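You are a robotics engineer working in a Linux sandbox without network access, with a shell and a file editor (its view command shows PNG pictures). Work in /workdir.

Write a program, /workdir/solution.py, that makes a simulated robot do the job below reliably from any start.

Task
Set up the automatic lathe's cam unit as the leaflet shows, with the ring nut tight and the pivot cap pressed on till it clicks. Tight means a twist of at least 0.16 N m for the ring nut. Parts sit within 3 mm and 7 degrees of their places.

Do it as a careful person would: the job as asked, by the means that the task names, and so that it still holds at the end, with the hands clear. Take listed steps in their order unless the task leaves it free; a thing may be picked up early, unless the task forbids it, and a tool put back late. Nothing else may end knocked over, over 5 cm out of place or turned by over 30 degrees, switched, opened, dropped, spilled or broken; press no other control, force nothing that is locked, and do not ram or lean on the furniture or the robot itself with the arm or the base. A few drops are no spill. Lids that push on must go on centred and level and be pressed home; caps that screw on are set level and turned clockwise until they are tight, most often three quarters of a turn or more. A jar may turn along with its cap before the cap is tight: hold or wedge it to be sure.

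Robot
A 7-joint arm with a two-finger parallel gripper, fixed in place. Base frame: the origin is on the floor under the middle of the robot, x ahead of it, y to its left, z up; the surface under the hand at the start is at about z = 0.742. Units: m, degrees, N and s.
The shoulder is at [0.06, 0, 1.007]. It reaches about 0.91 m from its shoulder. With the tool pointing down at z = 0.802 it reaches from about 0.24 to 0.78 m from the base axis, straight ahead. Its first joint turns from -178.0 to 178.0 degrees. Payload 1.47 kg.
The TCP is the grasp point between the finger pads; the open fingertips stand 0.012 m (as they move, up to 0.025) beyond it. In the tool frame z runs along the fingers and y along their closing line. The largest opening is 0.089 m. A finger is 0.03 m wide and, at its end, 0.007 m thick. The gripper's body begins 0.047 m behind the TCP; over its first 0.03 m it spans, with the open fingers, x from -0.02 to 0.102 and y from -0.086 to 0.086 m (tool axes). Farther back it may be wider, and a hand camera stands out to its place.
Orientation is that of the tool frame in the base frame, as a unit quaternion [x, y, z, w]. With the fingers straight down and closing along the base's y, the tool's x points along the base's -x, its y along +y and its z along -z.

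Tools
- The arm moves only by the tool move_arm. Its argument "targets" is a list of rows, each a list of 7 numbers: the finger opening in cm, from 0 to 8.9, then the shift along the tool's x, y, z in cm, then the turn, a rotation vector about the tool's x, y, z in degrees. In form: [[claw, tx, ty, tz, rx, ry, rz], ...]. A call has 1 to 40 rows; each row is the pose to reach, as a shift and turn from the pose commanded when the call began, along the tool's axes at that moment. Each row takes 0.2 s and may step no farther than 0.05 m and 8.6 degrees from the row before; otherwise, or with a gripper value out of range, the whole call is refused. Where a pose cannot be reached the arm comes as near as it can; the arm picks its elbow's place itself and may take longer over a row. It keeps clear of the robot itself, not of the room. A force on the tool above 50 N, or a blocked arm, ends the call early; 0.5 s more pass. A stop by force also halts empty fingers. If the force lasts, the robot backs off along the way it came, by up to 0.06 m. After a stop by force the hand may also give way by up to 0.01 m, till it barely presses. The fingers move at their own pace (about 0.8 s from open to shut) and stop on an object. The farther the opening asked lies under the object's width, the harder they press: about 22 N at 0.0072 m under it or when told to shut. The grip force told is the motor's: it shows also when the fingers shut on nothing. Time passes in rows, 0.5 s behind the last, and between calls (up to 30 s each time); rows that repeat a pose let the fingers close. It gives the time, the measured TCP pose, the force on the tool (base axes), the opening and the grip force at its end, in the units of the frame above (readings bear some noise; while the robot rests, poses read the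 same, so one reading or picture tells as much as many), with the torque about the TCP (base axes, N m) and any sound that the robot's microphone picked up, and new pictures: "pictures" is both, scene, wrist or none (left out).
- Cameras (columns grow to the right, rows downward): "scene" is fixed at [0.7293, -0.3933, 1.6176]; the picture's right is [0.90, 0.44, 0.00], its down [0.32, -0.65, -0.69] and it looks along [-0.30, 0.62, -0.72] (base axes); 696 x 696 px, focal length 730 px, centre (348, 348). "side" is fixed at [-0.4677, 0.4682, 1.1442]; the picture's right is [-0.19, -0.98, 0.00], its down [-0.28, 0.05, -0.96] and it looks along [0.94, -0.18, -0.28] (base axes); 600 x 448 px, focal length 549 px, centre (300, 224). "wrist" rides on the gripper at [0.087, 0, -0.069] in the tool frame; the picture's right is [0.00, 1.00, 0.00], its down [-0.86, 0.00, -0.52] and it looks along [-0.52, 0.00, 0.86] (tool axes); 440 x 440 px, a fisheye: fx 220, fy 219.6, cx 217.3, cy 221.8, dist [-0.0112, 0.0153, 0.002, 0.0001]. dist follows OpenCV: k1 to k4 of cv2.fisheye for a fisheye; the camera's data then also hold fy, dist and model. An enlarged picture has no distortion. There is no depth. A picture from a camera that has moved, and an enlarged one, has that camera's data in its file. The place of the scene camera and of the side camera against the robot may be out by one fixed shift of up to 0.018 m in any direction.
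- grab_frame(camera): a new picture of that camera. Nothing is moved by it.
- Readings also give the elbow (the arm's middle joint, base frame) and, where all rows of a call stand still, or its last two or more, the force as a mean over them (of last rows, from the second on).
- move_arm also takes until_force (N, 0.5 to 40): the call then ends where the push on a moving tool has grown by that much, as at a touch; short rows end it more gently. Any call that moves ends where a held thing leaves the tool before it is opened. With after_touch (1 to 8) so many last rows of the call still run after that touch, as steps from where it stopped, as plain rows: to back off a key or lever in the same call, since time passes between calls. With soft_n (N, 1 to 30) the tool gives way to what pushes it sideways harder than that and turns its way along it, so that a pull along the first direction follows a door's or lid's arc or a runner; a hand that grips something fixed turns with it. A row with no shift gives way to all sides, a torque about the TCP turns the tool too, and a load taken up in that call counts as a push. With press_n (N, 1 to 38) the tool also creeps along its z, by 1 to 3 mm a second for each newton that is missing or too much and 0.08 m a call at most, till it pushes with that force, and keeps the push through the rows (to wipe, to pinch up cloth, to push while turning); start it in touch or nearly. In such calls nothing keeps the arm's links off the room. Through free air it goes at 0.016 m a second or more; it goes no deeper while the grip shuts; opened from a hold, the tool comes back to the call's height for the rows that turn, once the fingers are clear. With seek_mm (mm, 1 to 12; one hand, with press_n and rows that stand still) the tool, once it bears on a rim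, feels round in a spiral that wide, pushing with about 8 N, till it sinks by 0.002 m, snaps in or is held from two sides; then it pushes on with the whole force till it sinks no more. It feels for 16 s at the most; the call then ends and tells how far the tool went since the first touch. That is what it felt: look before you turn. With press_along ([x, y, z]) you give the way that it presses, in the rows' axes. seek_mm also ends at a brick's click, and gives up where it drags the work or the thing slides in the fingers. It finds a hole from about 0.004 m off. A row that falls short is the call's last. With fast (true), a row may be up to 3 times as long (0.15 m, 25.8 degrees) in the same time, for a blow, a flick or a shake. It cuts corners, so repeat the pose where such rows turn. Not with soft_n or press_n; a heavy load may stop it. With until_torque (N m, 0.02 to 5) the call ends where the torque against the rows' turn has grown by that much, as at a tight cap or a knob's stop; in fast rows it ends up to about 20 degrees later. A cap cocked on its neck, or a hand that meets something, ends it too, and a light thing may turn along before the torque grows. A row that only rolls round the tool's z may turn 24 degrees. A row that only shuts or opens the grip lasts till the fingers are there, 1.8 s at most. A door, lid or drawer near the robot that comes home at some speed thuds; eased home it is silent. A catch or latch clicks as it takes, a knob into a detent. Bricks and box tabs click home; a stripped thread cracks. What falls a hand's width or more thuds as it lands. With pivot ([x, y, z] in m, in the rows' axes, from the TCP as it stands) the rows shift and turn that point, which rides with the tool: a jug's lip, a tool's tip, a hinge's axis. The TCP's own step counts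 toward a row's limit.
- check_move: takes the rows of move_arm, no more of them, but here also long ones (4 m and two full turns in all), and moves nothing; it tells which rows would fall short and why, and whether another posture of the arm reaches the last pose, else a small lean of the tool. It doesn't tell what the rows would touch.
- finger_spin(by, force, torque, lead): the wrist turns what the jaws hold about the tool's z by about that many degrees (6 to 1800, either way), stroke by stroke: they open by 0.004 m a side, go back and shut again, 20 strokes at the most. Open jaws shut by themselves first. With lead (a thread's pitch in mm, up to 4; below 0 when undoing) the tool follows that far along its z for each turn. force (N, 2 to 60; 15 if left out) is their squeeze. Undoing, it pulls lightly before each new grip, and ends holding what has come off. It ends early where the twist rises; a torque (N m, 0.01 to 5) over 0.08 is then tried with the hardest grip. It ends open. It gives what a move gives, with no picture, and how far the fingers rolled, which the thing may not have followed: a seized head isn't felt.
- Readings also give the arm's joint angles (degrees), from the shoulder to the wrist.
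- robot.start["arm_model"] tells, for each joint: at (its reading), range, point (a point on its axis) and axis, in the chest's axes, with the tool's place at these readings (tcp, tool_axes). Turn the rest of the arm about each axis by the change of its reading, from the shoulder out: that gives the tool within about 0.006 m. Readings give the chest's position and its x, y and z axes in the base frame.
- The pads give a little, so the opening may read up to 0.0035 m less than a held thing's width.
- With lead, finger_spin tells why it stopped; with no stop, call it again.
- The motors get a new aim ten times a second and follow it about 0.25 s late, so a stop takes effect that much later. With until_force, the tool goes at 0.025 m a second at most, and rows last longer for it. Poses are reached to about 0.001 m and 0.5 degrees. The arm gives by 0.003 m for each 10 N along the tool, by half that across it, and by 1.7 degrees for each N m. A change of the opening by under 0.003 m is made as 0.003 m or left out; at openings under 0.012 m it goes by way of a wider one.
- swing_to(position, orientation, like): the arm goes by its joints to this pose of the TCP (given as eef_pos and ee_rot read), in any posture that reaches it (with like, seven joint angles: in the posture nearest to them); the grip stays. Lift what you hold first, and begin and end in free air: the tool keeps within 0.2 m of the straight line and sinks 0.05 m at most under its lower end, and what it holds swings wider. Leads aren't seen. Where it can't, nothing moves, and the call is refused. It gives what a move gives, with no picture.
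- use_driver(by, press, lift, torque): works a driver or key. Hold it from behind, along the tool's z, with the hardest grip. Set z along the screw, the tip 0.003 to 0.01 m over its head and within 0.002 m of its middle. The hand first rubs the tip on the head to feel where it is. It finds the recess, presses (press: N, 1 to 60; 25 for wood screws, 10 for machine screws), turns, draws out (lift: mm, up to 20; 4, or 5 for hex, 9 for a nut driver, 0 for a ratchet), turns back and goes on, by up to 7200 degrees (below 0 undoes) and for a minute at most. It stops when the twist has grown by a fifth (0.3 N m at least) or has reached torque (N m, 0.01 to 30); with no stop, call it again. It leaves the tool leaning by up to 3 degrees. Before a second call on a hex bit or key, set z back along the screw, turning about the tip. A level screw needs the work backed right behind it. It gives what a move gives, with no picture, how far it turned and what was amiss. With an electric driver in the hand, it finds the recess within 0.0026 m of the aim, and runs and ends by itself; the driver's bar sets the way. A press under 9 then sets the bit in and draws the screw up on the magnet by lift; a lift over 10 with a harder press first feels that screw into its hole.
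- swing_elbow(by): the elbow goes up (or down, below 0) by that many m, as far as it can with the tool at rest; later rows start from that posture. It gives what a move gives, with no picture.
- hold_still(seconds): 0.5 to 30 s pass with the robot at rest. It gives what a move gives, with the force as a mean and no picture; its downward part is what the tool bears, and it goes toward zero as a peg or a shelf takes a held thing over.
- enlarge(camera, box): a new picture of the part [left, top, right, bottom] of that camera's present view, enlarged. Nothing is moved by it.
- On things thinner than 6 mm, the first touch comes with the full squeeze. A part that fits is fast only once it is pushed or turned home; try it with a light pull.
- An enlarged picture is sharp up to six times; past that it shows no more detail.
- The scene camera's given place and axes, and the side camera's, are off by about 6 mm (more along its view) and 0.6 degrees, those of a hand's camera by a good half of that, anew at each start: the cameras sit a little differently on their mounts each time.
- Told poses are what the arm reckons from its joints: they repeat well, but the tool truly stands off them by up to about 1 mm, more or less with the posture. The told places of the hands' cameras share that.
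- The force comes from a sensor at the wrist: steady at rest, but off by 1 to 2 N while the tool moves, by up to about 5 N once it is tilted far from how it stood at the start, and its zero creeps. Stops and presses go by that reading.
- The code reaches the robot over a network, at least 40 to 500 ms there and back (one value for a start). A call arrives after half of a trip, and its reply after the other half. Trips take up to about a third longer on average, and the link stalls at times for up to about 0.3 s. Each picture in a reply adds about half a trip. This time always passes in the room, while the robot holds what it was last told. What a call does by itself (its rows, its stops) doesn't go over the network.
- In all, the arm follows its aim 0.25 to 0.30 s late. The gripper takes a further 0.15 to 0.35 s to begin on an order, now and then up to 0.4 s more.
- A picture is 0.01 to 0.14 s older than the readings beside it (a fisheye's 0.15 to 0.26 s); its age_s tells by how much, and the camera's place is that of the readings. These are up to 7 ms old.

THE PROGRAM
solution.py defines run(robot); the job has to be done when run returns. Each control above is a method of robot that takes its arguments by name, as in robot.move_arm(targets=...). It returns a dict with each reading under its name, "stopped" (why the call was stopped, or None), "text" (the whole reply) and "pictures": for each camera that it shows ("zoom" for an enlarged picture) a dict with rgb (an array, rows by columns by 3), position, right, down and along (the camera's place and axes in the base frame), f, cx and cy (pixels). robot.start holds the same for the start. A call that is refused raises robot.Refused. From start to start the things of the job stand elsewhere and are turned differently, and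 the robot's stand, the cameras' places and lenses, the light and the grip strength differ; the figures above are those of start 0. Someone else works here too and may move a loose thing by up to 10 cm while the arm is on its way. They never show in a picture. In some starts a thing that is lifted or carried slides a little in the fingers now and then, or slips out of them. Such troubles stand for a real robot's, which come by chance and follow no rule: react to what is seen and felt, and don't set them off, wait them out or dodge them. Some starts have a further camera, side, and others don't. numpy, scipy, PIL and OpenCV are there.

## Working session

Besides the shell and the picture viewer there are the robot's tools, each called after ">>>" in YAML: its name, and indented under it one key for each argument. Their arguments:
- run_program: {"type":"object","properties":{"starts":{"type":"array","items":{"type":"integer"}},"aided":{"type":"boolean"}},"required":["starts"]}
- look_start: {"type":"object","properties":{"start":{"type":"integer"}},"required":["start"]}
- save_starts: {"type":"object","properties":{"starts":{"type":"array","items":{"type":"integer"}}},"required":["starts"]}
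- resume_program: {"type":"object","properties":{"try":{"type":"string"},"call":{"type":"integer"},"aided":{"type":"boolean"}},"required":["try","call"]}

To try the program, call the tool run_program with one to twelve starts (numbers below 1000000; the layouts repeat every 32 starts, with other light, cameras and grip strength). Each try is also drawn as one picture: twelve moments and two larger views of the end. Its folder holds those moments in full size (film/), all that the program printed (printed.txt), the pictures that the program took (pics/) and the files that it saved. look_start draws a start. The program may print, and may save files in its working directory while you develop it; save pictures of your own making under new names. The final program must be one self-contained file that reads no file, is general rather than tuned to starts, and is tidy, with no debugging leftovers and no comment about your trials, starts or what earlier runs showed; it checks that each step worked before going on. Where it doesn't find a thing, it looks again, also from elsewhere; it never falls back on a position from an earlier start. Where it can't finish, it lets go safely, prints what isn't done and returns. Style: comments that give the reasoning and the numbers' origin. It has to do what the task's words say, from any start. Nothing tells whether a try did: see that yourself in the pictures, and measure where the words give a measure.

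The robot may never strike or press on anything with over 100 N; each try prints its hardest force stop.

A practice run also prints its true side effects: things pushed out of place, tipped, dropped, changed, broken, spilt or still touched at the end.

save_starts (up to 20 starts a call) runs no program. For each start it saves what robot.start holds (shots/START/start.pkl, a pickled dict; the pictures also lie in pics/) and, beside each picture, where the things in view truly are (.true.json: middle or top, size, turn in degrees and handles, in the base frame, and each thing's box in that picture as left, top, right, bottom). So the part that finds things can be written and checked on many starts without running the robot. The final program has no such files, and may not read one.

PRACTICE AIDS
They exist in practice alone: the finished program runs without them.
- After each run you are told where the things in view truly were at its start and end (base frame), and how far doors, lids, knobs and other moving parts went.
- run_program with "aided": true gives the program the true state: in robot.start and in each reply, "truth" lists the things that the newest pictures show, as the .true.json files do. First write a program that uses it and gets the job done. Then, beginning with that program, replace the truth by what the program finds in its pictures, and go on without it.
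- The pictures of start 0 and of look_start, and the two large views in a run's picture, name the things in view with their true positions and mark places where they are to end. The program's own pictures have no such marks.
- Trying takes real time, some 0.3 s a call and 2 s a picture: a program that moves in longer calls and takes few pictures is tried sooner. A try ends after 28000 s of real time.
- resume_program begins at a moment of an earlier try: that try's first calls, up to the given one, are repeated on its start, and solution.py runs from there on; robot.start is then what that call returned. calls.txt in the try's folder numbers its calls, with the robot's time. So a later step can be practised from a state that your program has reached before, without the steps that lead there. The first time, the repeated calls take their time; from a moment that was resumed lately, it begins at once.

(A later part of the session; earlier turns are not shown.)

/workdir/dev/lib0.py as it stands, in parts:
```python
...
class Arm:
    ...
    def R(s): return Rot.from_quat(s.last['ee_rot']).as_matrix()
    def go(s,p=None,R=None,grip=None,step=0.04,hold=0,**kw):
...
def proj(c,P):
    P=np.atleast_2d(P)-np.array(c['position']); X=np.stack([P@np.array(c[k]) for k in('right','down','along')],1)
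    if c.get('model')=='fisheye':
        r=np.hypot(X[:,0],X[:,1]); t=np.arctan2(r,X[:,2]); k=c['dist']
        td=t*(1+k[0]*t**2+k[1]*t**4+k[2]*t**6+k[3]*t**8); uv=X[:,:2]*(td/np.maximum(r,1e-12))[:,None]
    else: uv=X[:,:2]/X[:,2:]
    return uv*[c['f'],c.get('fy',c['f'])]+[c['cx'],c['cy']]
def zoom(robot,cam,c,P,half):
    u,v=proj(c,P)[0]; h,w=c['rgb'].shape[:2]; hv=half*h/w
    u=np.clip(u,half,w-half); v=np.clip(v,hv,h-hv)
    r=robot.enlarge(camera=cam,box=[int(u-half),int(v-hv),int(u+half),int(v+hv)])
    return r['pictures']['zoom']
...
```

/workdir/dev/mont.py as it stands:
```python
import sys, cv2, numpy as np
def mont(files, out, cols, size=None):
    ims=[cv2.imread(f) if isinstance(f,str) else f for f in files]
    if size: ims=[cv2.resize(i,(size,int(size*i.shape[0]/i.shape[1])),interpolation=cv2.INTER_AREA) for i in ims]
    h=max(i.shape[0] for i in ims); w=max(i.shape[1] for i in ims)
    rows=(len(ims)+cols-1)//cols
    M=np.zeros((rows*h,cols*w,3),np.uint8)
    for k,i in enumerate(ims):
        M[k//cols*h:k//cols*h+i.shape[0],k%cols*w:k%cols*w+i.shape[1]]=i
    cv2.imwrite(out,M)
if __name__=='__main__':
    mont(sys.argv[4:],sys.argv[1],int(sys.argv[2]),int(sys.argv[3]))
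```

View /workdir/view/a.png

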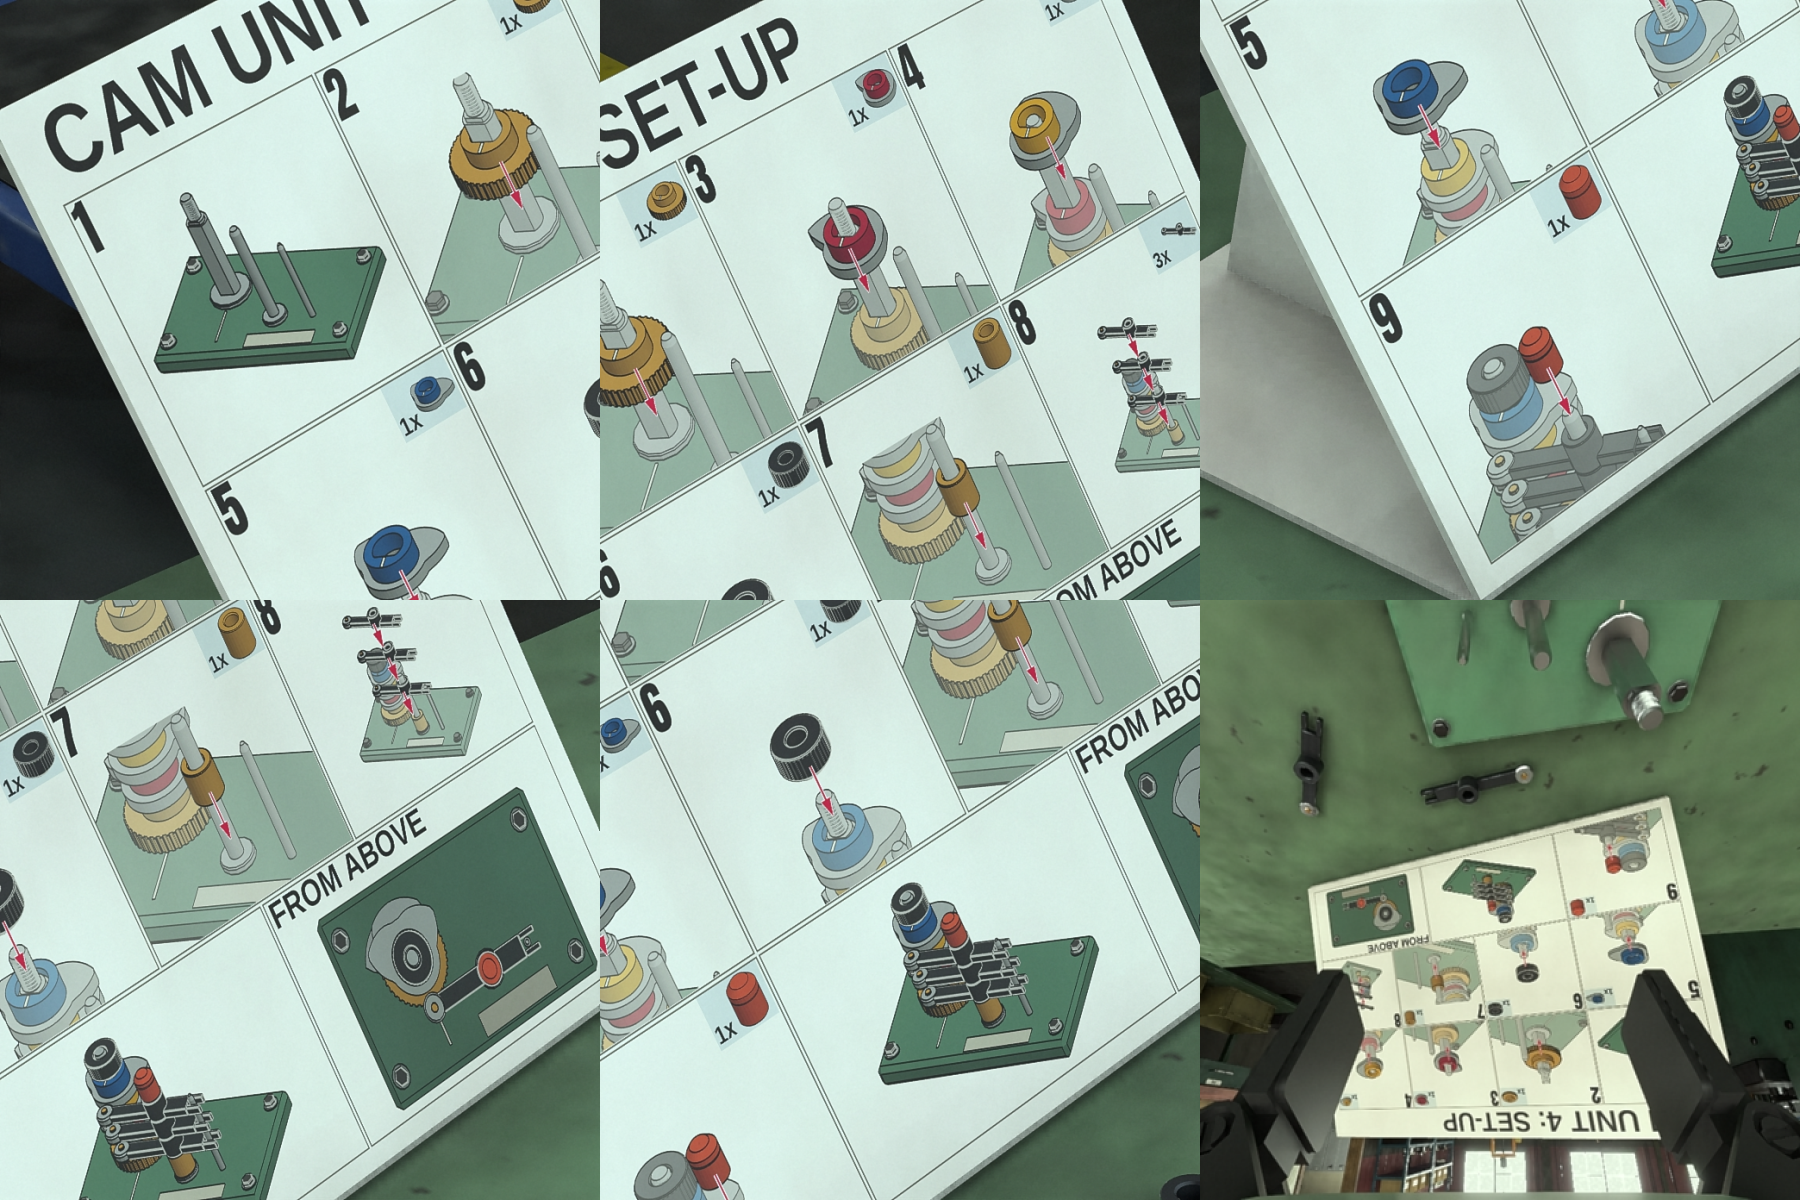

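View /workdir/view/b.png

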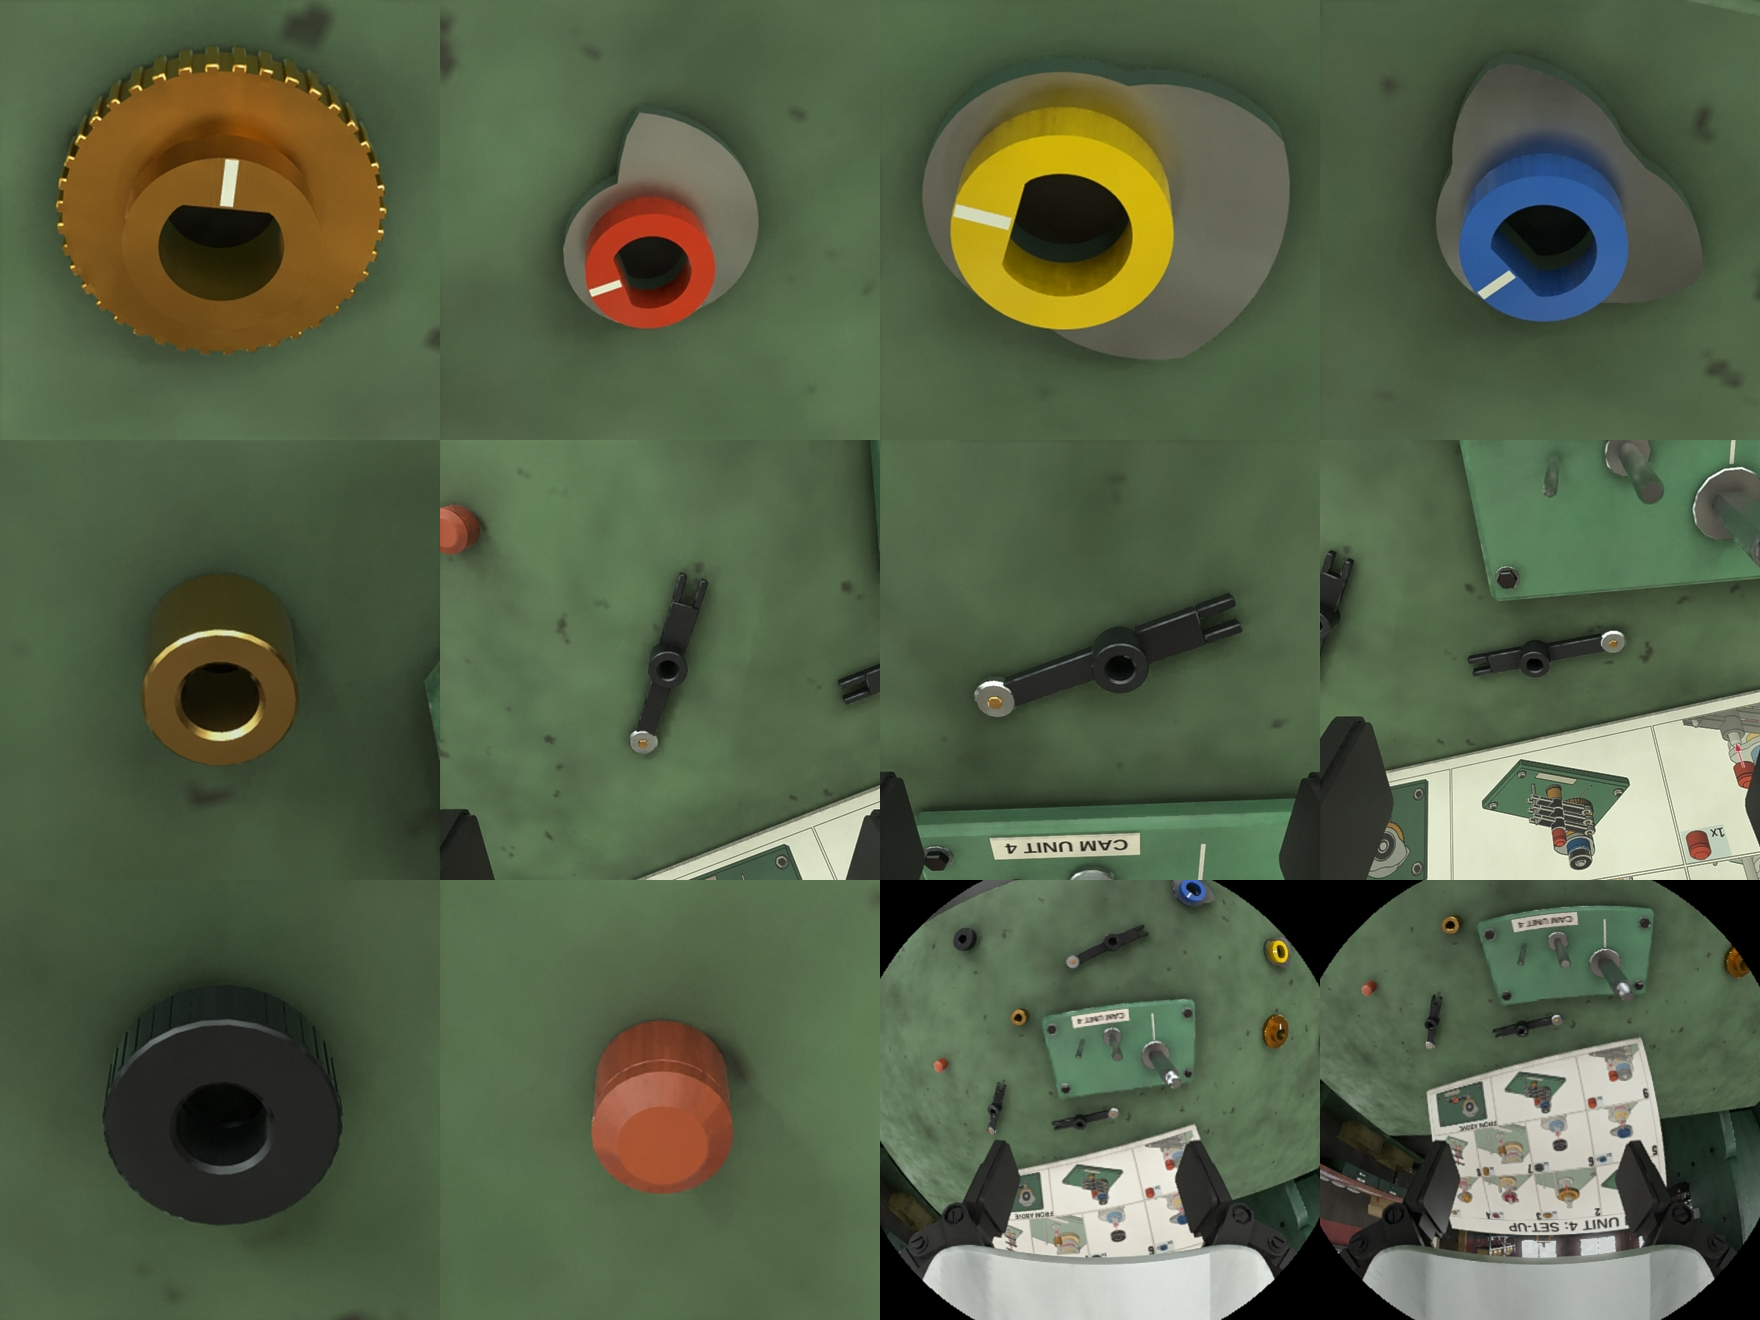

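View /workdir/runs/003_start1/film.png

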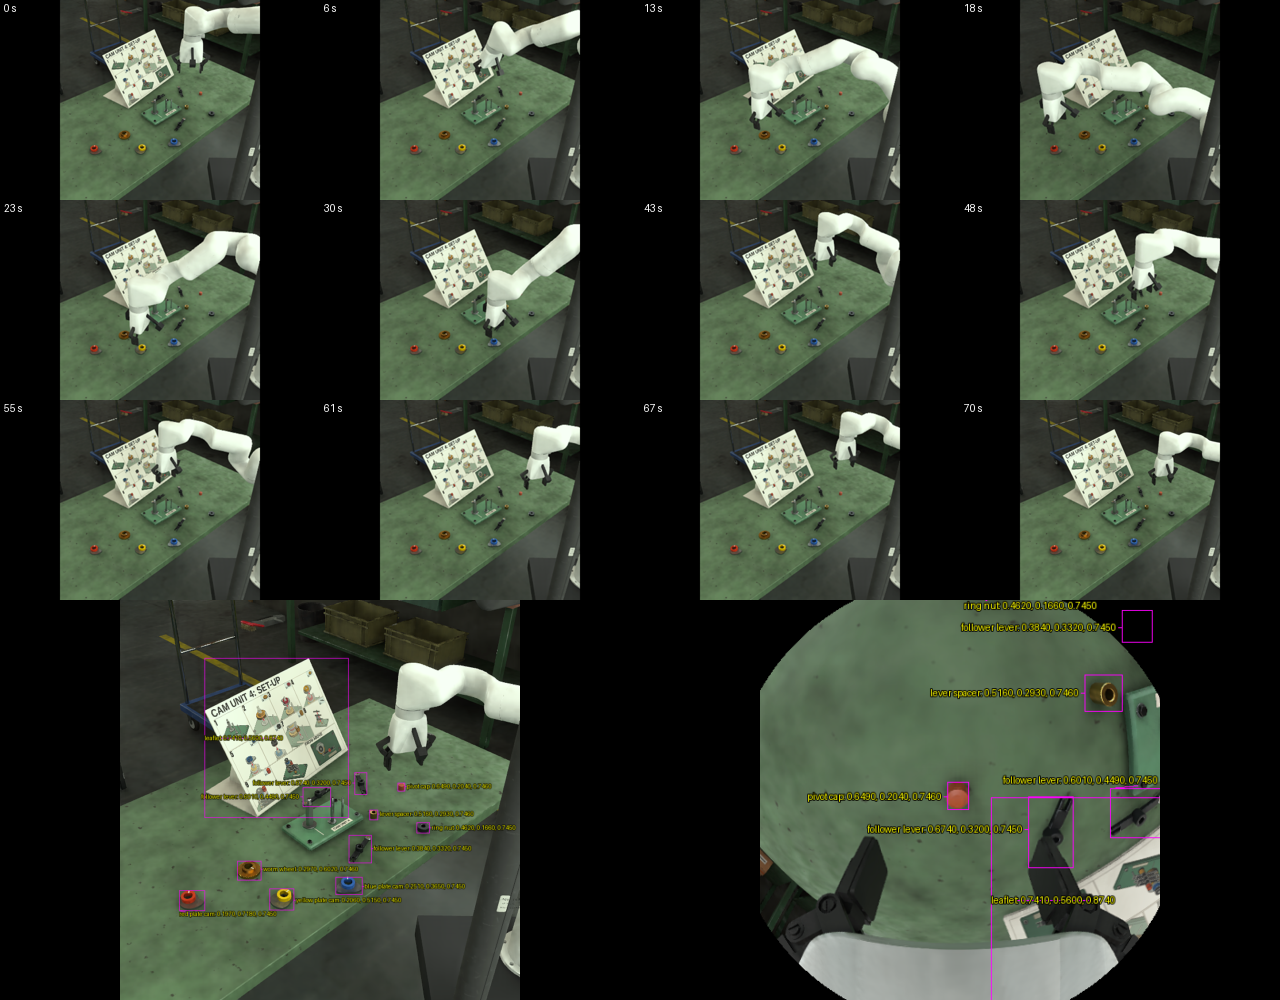

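```bash
cd /workdir; cat > dev/kin.py <<'EOF'
import numpy as np
from scipy.spatial.transform import Rotation as Rot
from scipy.optimize import least_squares
def tool_down(psi):
    a=np.radians(psi); x=np.array([np.cos(a),np.sin(a),0]); z=np.array([0,0,-1.]); return np.column_stack([x,np.cross(z,x),z])
class Kin:
    def __init__(s,st):
        m=st['arm_model']; C=np.array(st['chest axes']).T; o=np.array(st['chest position'])
        s.at=np.array(m['at']); s.range=np.array(m['range'])
        s.pt=np.array(m['point'])@C.T+o; s.ax=np.array(m['axis'])@C.T; s.ax/=np.linalg.norm(s.ax,axis=1)[:,None]
        s.tcp=C@m['tcp']+o; s.R=Rot.from_quat(st['ee_rot']).as_matrix()
    def fk(s,q):
        p=s.tcp; R=s.R
        Ms=Rot.from_rotvec(s.ax*np.radians(np.array(q)-s.at)[:,None]).as_matrix()
        for i in range(6,-1,-1):
            p=Ms[i]@(p-s.pt[i])+s.pt[i]; R=Ms[i]@R
        return p,R
    def ik(s,p,R):
        d=p-s.pt[0]; b=np.degrees(np.arctan2(d[1],d[0])); psi=np.degrees(np.arctan2(R[1,0],R[0,0]))
        q0=np.array([b,20,90,0,65,(b-psi+180)%360-180])
        def f(x):
            P,M=s.fk(np.insert(x,2,0)); return np.r_[(P-p)*1000,Rot.from_matrix(M@R.T).as_rotvec(degrees=True)*4]
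        r=least_squares(f,q0); return np.insert(r.x,2,0),np.linalg.norm(r.fun)
EOF
python3 - <<'EOF'
import sys; sys.path.insert(0,'dev')
from kin import *; import pickle,time
np.set_printoptions(precision=4,suppress=True,linewidth=200)
for s in (0,1,14,3):
    st=pickle.load(open(f'shots/{s}/start.pkl','rb')); K=Kin(st); print(K.pt[0],K.tcp,st['eef_pos'], {k:v for k,v in st['pictures']['wrist'].items() if k in('f','cx','cy','fy','dist')})
    w=st['pictures']['wrist']; print(K.R.T@(w['position']-st['eef_pos']), K.R.T@w['along'],K.R.T@w['right'])
for r in (0.25,0.3,0.4,0.5,0.6,0.65,0.68,0.70,0.71,0.72,0.73):
    for z in (0.77,0.87,0.95):
        t=time.time(); q,e=K.ik(np.array([0.06+r,0,z]),tool_down(0)); print(r,z,q.round(0),round(e,2),end=' | ')
    print()
for s,uv in ((0,(440,425)),(1,(354,388))):
    c=pickle.load(open(f'shots/{s}/start.pkl','rb'))['pictures']['scene']
    d=c['along']+c['right']*(uv[0]-c['cx'])/c['f']+c['down']*(uv[1]-c['cy'])/c['f']; print(c['position']+d*(0.752-c['position'][2])/d[2])
EOF
```

```text
[ 0.06   -0.      1.0071] [0.2601 0.354  1.0334] [0.2601, 0.3539, 1.0331] {'f': 220.0, 'cx': 217.3, 'cy': 221.8, 'fy': 219.6, 'dist': array([-0.0112,  0.0153,  0.002 ,  0.0001])}
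[ 0.0868  0.0001 -0.0709] [-0.5178 -0.0001  0.8556] [-0.0008  1.     -0.0005]
[0.0601 0.0001 1.007 ] [0.4436 0.2977 1.0197] [0.4433, 0.2976, 1.0196] {'f': 220.0, 'cx': 217.3, 'cy': 221.8, 'fy': 219.6, 'dist': array([-0.0112,  0.0153,  0.002 ,  0.0001])}
[ 0.0872  0.0002 -0.071 ] [-0.5169 -0.0001  0.8561] [-0.0011  1.     -0.0005]
[0.0598 0.0001 1.0069] [-0.0364  0.5062  1.1122] [-0.0361, 0.5059, 1.1122] {'f': 220.0, 'cx': 217.3, 'cy': 221.8, 'fy': 219.6, 'dist': array([-0.0112,  0.0153,  0.002 ,  0.0001])}
[ 0.0873  0.0005 -0.0708] [-0.5193  0.002   0.8546] [ 0.002   1.     -0.0012]
[0.06   0.0001 1.0071] [ 0.3919 -0.0058  1.0662] [0.3919, -0.0059, 1.0661] {'f': 220.0, 'cx': 217.3, 'cy': 221.8, 'fy': 219.6, 'dist': array([-0.0112,  0.0153,  0.002 ,  0.0001])}
[ 0.0872  0.0002 -0.0706] [-0.5168  0.0011  0.8561] [-0.0009  1.     -0.0018]
0.25 0.77 [ -0. -16.   0. 173.  -0.  23.   0.] 0.0 | 0.25 0.87 [ -0. -39.   0. 167.  -0.  52.   0.] 0.0 | 0.25 0.95 [ -0. -46.   0. 157.  -0.  69.   0.] 0.0 | 
0.3 0.77 [ -0.  -6.   0. 164.  -0.  22.   0.] 0.0 | 0.3 0.87 [ -0. -26.   0. 159.  -0.  47.   0.] 0.0 | 0.3 0.95 [ -0. -33.   0. 150.  -0.  63.   0.] 0.0 | 
0.4 0.77 [ -0.   9.   0. 144.  -0.  27.   0.] 0.0 | 0.4 0.87 [ -0.  -5.   0. 140.  -0.  45.   0.] 0.0 | 0.4 0.95 [ -0. -12.   0. 133.  -0.  59.   0.] 0.0 | 
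0.5 0.77 [ -0.  24.   0. 122.  -0.  35.   0.] 0.0 | 0.5 0.87 [ -0.  12.   0. 118.  -0.  49.   0.] 0.0 | 0.5 0.95 [ -0.   7.   0. 112.  -0.  62.   0.] 0.0 | 
0.6 0.77 [-0. 39.  0. 95. -0. 46.  0.] 0.0 | 0.6 0.87 [-0. 30.  0. 92. -0. 58.  0.] 0.0 | 0.6 0.95 [-0. 26.  0. 85. -0. 69.  0.] 0.0 | 
0.65 0.77 [-0. 48.  0. 79. -0. 53.  0.] 0.0 | 0.65 0.87 [-0. 41.  0. 75. -0. 65.  0.] 0.0 | 0.65 0.95 [-0. 38.  0. 66. -0. 76.  0.] 0.0 | 
0.68 0.77 [-0. 56.  0. 66. -0. 59.  0.] 0.0 | 0.68 0.87 [-0. 49.  0. 61. -0. 70.  0.] 0.0 | 0.68 0.95 [-0. 49.  0. 48. -0. 83.  0.] 0.0 | 
0.7 0.77 [-0. 62.  0. 55. -0. 64.  0.] 0.0 | 0.7 0.87 [-0. 56.  0. 48. -0. 76.  0.] 0.0 | 0.7 0.95 [-0. 63.  0. 23. -0. 94.  0.] 2.27 | 
0.71 0.77 [-0. 66.  0. 47. -0. 67.  0.] 0.0 | 0.71 0.87 [-0. 62.  0. 38. -0. 80.  0.] 0.0 | 0.71 0.95 [-0. 63.  0. 23. -0. 92.  0.] 8.62 | 
0.72 0.77 [-0. 71.  0. 37. -0. 72.  0.] 0.0 | 0.72 0.87 [-0. 70.  0. 23. -0. 86.  0.] 2.99 | 0.72 0.95 [-0. 63.  0. 23. -0. 91.  0.] 14.99 | 
0.73 0.77 [-0. 79.  0. 23. -0. 77.  0.] 3.58 | 0.73 0.87 [-0. 70.  0. 23. -0. 85.  0.] 9.58 | 0.73 0.95 [-0. 64.  0. 23. -0. 89.  0.] 21.37 | 
[0.5599 0.2648 0.752 ]
[0.4789 0.4229 0.752 ]
```

```bash
cd /workdir; cat dev/lib0.py dev/kin.py > solution.py; cat >> solution.py <<'EOF'
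def run(robot):
    A=Arm(robot); K=Kin(robot.start); out=[]
    T=robot.start['truth']; z0=T[0]['foot_top_z'][0]
    base=np.array([0.5599,0.2648,z0]) if robot.start['eef_pos'][0]<0.3 else np.array([0.4789,0.4229,z0])
    def swing(p,R):
        q,e=K.ik(np.array(p),R)
        A.last=robot.swing_to(position=[float(v) for v in p],orientation=Rot.from_matrix(R).as_quat().tolist(),like=q.tolist())
        print('swing',np.round(p,3),q.round(0),A.last['time'],A.last['joint angles'],A.last['eef_pos'])
    def rec(tag,pic): out.append(dict(tag=tag,pic=pic,p=A.p,q=A.last['ee_rot'],j=A.last['joint angles'],gap=A.last['finger_gap']))
    side=robot.start['pictures']['side']
    if robot.start['eef_pos'][0]<0.3:
        p=np.array([0.30,0.40,1.08]); d=p-side['position']; a=np.degrees(np.arctan2(d[1],d[0]))
        for psi in (a,a+90):
            swing(p,tool_down(psi))
            for g in (8.9,4.5,3.0,2.0,0):
                A.go(grip=g,hold=4)
                rec(f'grip{psi-a:.0f}_{g}',zoom(robot,'side',side,p+[0,0,0.03],75))
            rec(f'gripwide{psi-a:.0f}',zoom(robot,'side',side,p+[0,0,0.1],150))
    b=np.degrees(np.arctan2(base[1],base[0]-0.06)); er=np.array([np.cos(np.radians(b)),np.sin(np.radians(b)),0])
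    swing(base+[0,0,0.25],tool_down(b-90))
    A.go(grip=8.9)
    for k,(dpsi,off,h,tilt) in enumerate([(-90,0,.15,0),(-90,0.04,.15,0),(-135,0,.15,0),(-45,0,.15,0),(0,-0.03,.15,0),(45,0,.15,0),(90,0,.15,0),(135,0,.15,0),(90,0,.17,20),(90,0,.17,-20),(90,0,.22,0)]):
        R=tool_down(b+dpsi)@Rot.from_rotvec([0,tilt,0],degrees=True).as_matrix()
        r=A.go(base+er*off+[0,0,h],R,hold=2,pictures='wrist'); w=r['pictures']['wrist']; print(r['time'],r['joint angles'],r['eef_pos'])
        rec(f'bw{k}',w); rec(f'bz{k}',zoom(robot,'wrist',w,base+[0,0,0.03],95))
    c=base-er*0.12
    if robot.start['eef_pos'][0]<0.3:
        c=np.array([0.42,0.38,z0])
        A.go(c+[0,0,0.2],tool_down(b+90))
        for g in (8.9,6,4.5,3.8,3.0,2.0,0):
            A.go(c+[0,0,0.035],tool_down(b+90),grip=g,hold=3)
            r=A.go(c+[0,0,0.005],step=0.001,until_force=3); print(g,r['stopped'],r['text'])
            r=robot.hold_still(seconds=0.5); A.last=r; print(r['eef_pos'],r['mean force'],r['finger_gap'])
        A.go(c+[0,0,0.2],grip=8.9)
    pickle.dump(out,open('out.pkl','wb'))
EOF
```

```text
(no output)
```

>>> run_program:
  starts: [0,1]
  aided: true

```text
start 0: the program ran to its end; ended at 135 s after 71 calls; force stops 0; side effects: none; picture: runs/004_start0/film.png
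truly, at the start (base frame, m): worm wheel middle [0.551, 0.414, 0.75], turned 55.0 degrees; red plate cam middle [0.262, 0.526, 0.749], turned 115.0 degrees; yellow plate cam middle [0.368, 0.655, 0.749], turned -22.0 degrees; blue plate cam middle [0.331, 0.276, 0.749], turned 8.0 degrees; lever spacer middle [0.259, 0.257, 0.75], turned -43.0 degrees; follower lever middle [0.411, 0.207, 0.749], turned 77.0 degrees; follower lever middle [0.593, 0.123, 0.749], turned 12.0 degrees; follower lever middle [0.784, 0.131, 0.749], turned -10.0 degrees; ring nut middle [0.644, 0.189, 0.749], turned -42.0 degrees; pivot cap middle [0.49, 0.193, 0.75], turned 155.0 degrees
truly, at the end (base frame, m): worm wheel middle [0.551, 0.414, 0.75], turned 55.0 degrees; red plate cam middle [0.262, 0.526, 0.749], turned 115.0 degrees; yellow plate cam middle [0.368, 0.655, 0.749], turned -22.0 degrees; blue plate cam middle [0.331, 0.276, 0.749], turned 8.0 degrees; lever spacer middle [0.259, 0.257, 0.75], turned -43.0 degrees; follower lever middle [0.411, 0.207, 0.749], turned 77.0 degrees; follower lever middle [0.593, 0.123, 0.749], turned 12.0 degrees; follower lever middle [0.784, 0.131, 0.749], turned -10.0 degrees; ring nut middle [0.644, 0.189, 0.749], turned -42.0 degrees; pivot cap middle [0.49, 0.193, 0.75], turned 155.0 degrees; leaflet middle [0.703, 0.507, 0.873], turned -34.0 degrees
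 much as was asked; the commanded pose now lies on the row's line, as far along as the tool got
[0.4202, 0.3801, 0.7657] [-0.12, -0.24, 0.46] 0.038
3.0 stopped in row 13: the force on the tool changed by as much as was asked; the commanded pose now lies on the row's line, as far along as the tool got time: 117.8
eef_pos: [0.42, 0.3799, 0.7663]
ee_rot: [0.518, 0.855, 0.0, -0.001]
wrist_force: [-0.2, -0.4, 0.7]
ft_torque: [0.04, 0.0, -0.01]
finger_gap: 0.0296
finger_force: 0.0
joint angles: [21.9, 30.4, 25.6, 115.3, -20.3, 38.6, -57.1]
elbow: [0.2271, 0.0919, 1.2359]
joints allow a turn about the tool's z of: [280.0, -140.0]
chest position: [0.0, -0.0, 1.0071]
chest axes: [[1.0, 0.0, 0.0], [0.0, 1.0, 0.0], [0.0, 0.0, 1.0]]
stopped in row 13: the force on the tool changed by as much as was asked; the commanded pose now lies on the row's line, as far along as the tool got
[0.4202, 0.38, 0.7663] [-0.11, -0.24, 0.4] 0.0296
2.0 stopped in row 13: the force on the tool changed by as much as was asked; the commanded pose now lies on the row's line, as far along as the tool got time: 124.4
eef_pos: [0.4203, 0.3798, 0.7667]
ee_rot: [0.514, 0.858, -0.003, 0.003]
wrist_force: [-0.2, -0.2, 0.4]
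ft_torque: [0.03, -0.03, 0.0]
finger_gap: 0.0196
finger_force: 0.1
joint angles: [22.2, 30.4, 25.5, 115.2, -20.8, 39.0, -57.2]
elbow: [0.2271, 0.092, 1.2358]
joints allow a turn about the tool's z of: [280.0, -140.0]
chest position: [0.0, -0.0, 1.0071]
chest axes: [[1.0, 0.0, 0.0], [0.0, 1.0, 0.0], [0.0, 0.0, 1.0]]
stopped in row 13: the force on the tool changed by as much as was asked; the commanded pose now lies on the row's line, as far along as the tool got
[0.4203, 0.3798, 0.7667] [-0.17, -0.12, 0.24] 0.0196
0 stopped in row 15: the force on the tool changed by as much as was asked; the commanded pose now lies on the row's line, as far along as the tool got time: 131.3
eef_pos: [0.4194, 0.3806, 0.7657]
ee_rot: [0.517, 0.856, 0.001, 0.0]
wrist_force: [-0.2, -0.2, 0.6]
ft_torque: [-0.02, -0.01, -0.01]
finger_gap: 0.0
finger_force: 18.0
joint angles: [21.9, 30.4, 25.6, 115.6, -20.6, 38.2, -57.0]
elbow: [0.227, 0.0919, 1.236]
joints allow a turn about the tool's z of: [280.0, -140.0]
chest position: [0.0, -0.0, 1.0071]
chest axes: [[1.0, 0.0, 0.0], [0.0, 1.0, 0.0], [0.0, 0.0, 1.0]]
stopped in row 15: the force on the tool changed by as much as was asked; the commanded pose now lies on the row's line, as far along as the tool got
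[0.4194, 0.3807, 0.7657] [0.03, -0.19, 0.27] 0.0

start 1: the program ran to its end; ended at 39 s after 24 calls; force stops 0; side effects: none; picture: runs/004_start1/film.png
truly, at the start (base frame, m): worm wheel middle [0.297, 0.602, 0.746], turned -32.0 degrees; red plate cam middle [0.197, 0.718, 0.745], turned 94.0 degrees; yellow plate cam middle [0.206, 0.515, 0.745], turned 52.0 degrees; blue plate cam middle [0.251, 0.365, 0.745], turned 94.0 degrees; lever spacer middle [0.516, 0.293, 0.746], turned -83.0 degrees; follower lever middle [0.674, 0.32, 0.745], turned -171.0 degrees; follower lever middle [0.384, 0.332, 0.745], turned 153.0 degrees; follower lever middle [0.601, 0.449, 0.745], turned -39.0 degrees; ring nut middle [0.462, 0.166, 0.745], turned 17.0 degrees; pivot cap middle [0.649, 0.204, 0.746], turned -99.0 degrees; leaflet middle [0.741, 0.56, 0.874], turned -35.0 degrees
truly, at the end (base frame, m): worm wheel middle [0.297, 0.602, 0.746], turned -32.0 degrees; red plate cam middle [0.197, 0.718, 0.745], turned 94.0 degrees; yellow plate cam middle [0.206, 0.515, 0.745], turned 52.0 degrees; blue plate cam middle [0.251, 0.365, 0.745], turned 94.0 degrees; lever spacer middle [0.516, 0.293, 0.746], turned -83.0 degrees; follower lever middle [0.674, 0.32, 0.745], turned -171.0 degrees; follower lever middle [0.384, 0.332, 0.745], turned 153.0 degrees; follower lever middle [0.601, 0.449, 0.745], turned -39.0 degrees; ring nut middle [0.462, 0.166, 0.745], turned 17.0 degrees; pivot cap middle [0.649, 0.204, 0.746], turned -99.0 degrees; leaflet middle [0.741, 0.56, 0.874], turned -35.0 degrees
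swing [0.479 0.423 0.987] [45. 24.  0. 82. -0. 74. 90.] 5.5 [45.6, 24.3, -0.4, 81.5, 0.2, 74.1, 89.8] [0.4789, 0.4229, 0.9872]
8.2 [45.4, 28.1, -0.2, 92.3, 0.2, 59.4, 89.8] [0.4788, 0.423, 0.887]
10.2 [45.3, 36.3, -0.2, 79.4, 0.2, 64.3, 89.8] [0.5066, 0.4506, 0.8869]
13.3 [51.9, 28.7, -8.2, 91.6, 4.3, 60.3, 132.4] [0.4792, 0.423, 0.8877]
17.4 [39.6, 28.4, 7.0, 92.3, -3.9, 59.6, 47.6] [0.4788, 0.4231, 0.8865]
20.4 [32.5, 23.2, 14.7, 100.8, -6.8, 56.9, 4.3] [0.458, 0.4017, 0.8866]
23.3 [28.1, 30.1, 21.4, 91.5, -12.1, 60.8, -37.3] [0.4798, 0.4235, 0.8872]
26.4 [21.8, 31.2, 29.2, 92.2, -17.0, 60.9, -79.5] [0.4785, 0.4226, 0.8866]
29.4 [15.8, 33.4, 37.3, 91.7, -22.1, 62.4, -121.5] [0.4787, 0.4228, 0.8877]
32.6 [9.7, 33.8, 36.7, 89.7, 0.9, 63.6, -93.8] [0.4791, 0.4222, 0.9073]
35.5 [34.5, 31.0, 23.3, 88.1, -33.9, 70.5, -66.1] [0.4783, 0.4234, 0.9065]
37.9 [22.3, 28.1, 29.8, 84.6, -14.1, 71.2, -81.7] [0.4798, 0.4232, 0.9575]
```

```bash
cd /workdir; mkdir -p data; cp runs/004_start0/out.pkl data/base0.pkl; cp runs/004_start1/out.pkl data/base1.pkl; cp runs/003_start1/out.pkl data/parts1.pkl; grep -E '^\[|^swing' runs/004_start0/printed.txt; python3 - <<'EOF'
import sys; sys.path.insert(0,'dev')
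from mont import *; import pickle
D=pickle.load(open('data/base0.pkl','rb'))
from lib0 import *
ims=[]
for d in D:
    if d['tag'] in ('grip0_8.9','grip0_4.5','grip0_3.0','grip90_3.0','gripwide0','gripwide90'):
        im=d['pic']['rgb'][...,::-1].copy(); im=(255*(im/255.)**0.6).astype(np.uint8); R=Rot.from_quat(d['q']).as_matrix()
        ax=1 if d['tag'].startswith(('grip0','gripwide0')) else 0
        st=0.05 if 'wide' in d['tag'] else 0.02
        for a in np.arange(-6,7)*st:
            for z in np.arange(-6,3)*st:
                P=np.zeros(3);P[ax]=a;P[2]=z
                u,v=proj(d['pic'],d['p']+R@P)[0]; cv2.circle(im,(int(round(u)),int(round(v))),3 if a==0 and z==0 else 1,(0,255,255),-1)
        ims.append(im)
mont(ims,'view/a.png',3)
D=pickle.load(open('data/base1.pkl','rb'))
mont([d['pic']['rgb'][...,::-1] for d in D if d['tag'].startswith('bz')],'view/b.png',4)
EOF
```

```text
swing [0.3  0.4  1.08] [ 59.  -2.   0. 101.  -0.  81.  64.] 4.5 [50.7, -2.4, 8.1, 101.1, 0.5, 81.3, 63.6] [0.2997, 0.4003, 1.08]
swing [0.3  0.4  1.08] [ 59.  -2.   0. 101.   0.  81. -26.] 22.4 [50.7, -2.3, 8.2, 100.9, 0.4, 81.5, -26.1] [0.2996, 0.4002, 1.08]
swing [0.56  0.265 0.992] [28. 18.  0. 90. -0. 72. 90.] 42.6 [28.2, 18.1, -0.3, 89.6, 0.1, 72.4, 90.0] [0.5603, 0.265, 0.992]
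[0.4204, 0.3803, 0.7537] [-0.31, -0.16, 0.53] 0.0888
[0.42, 0.3801, 0.7625] [0.02, -0.28, 0.32] 0.0596
[0.4199, 0.3801, 0.7651] [-0.12, -0.26, 0.42] 0.0448
[0.4202, 0.3801, 0.7657] [-0.12, -0.24, 0.46] 0.038
[0.4202, 0.38, 0.7663] [-0.11, -0.24, 0.4] 0.0296
[0.4203, 0.3798, 0.7667] [-0.17, -0.12, 0.24] 0.0196
[0.4194, 0.3807, 0.7657] [0.03, -0.19, 0.27] 0.0
```

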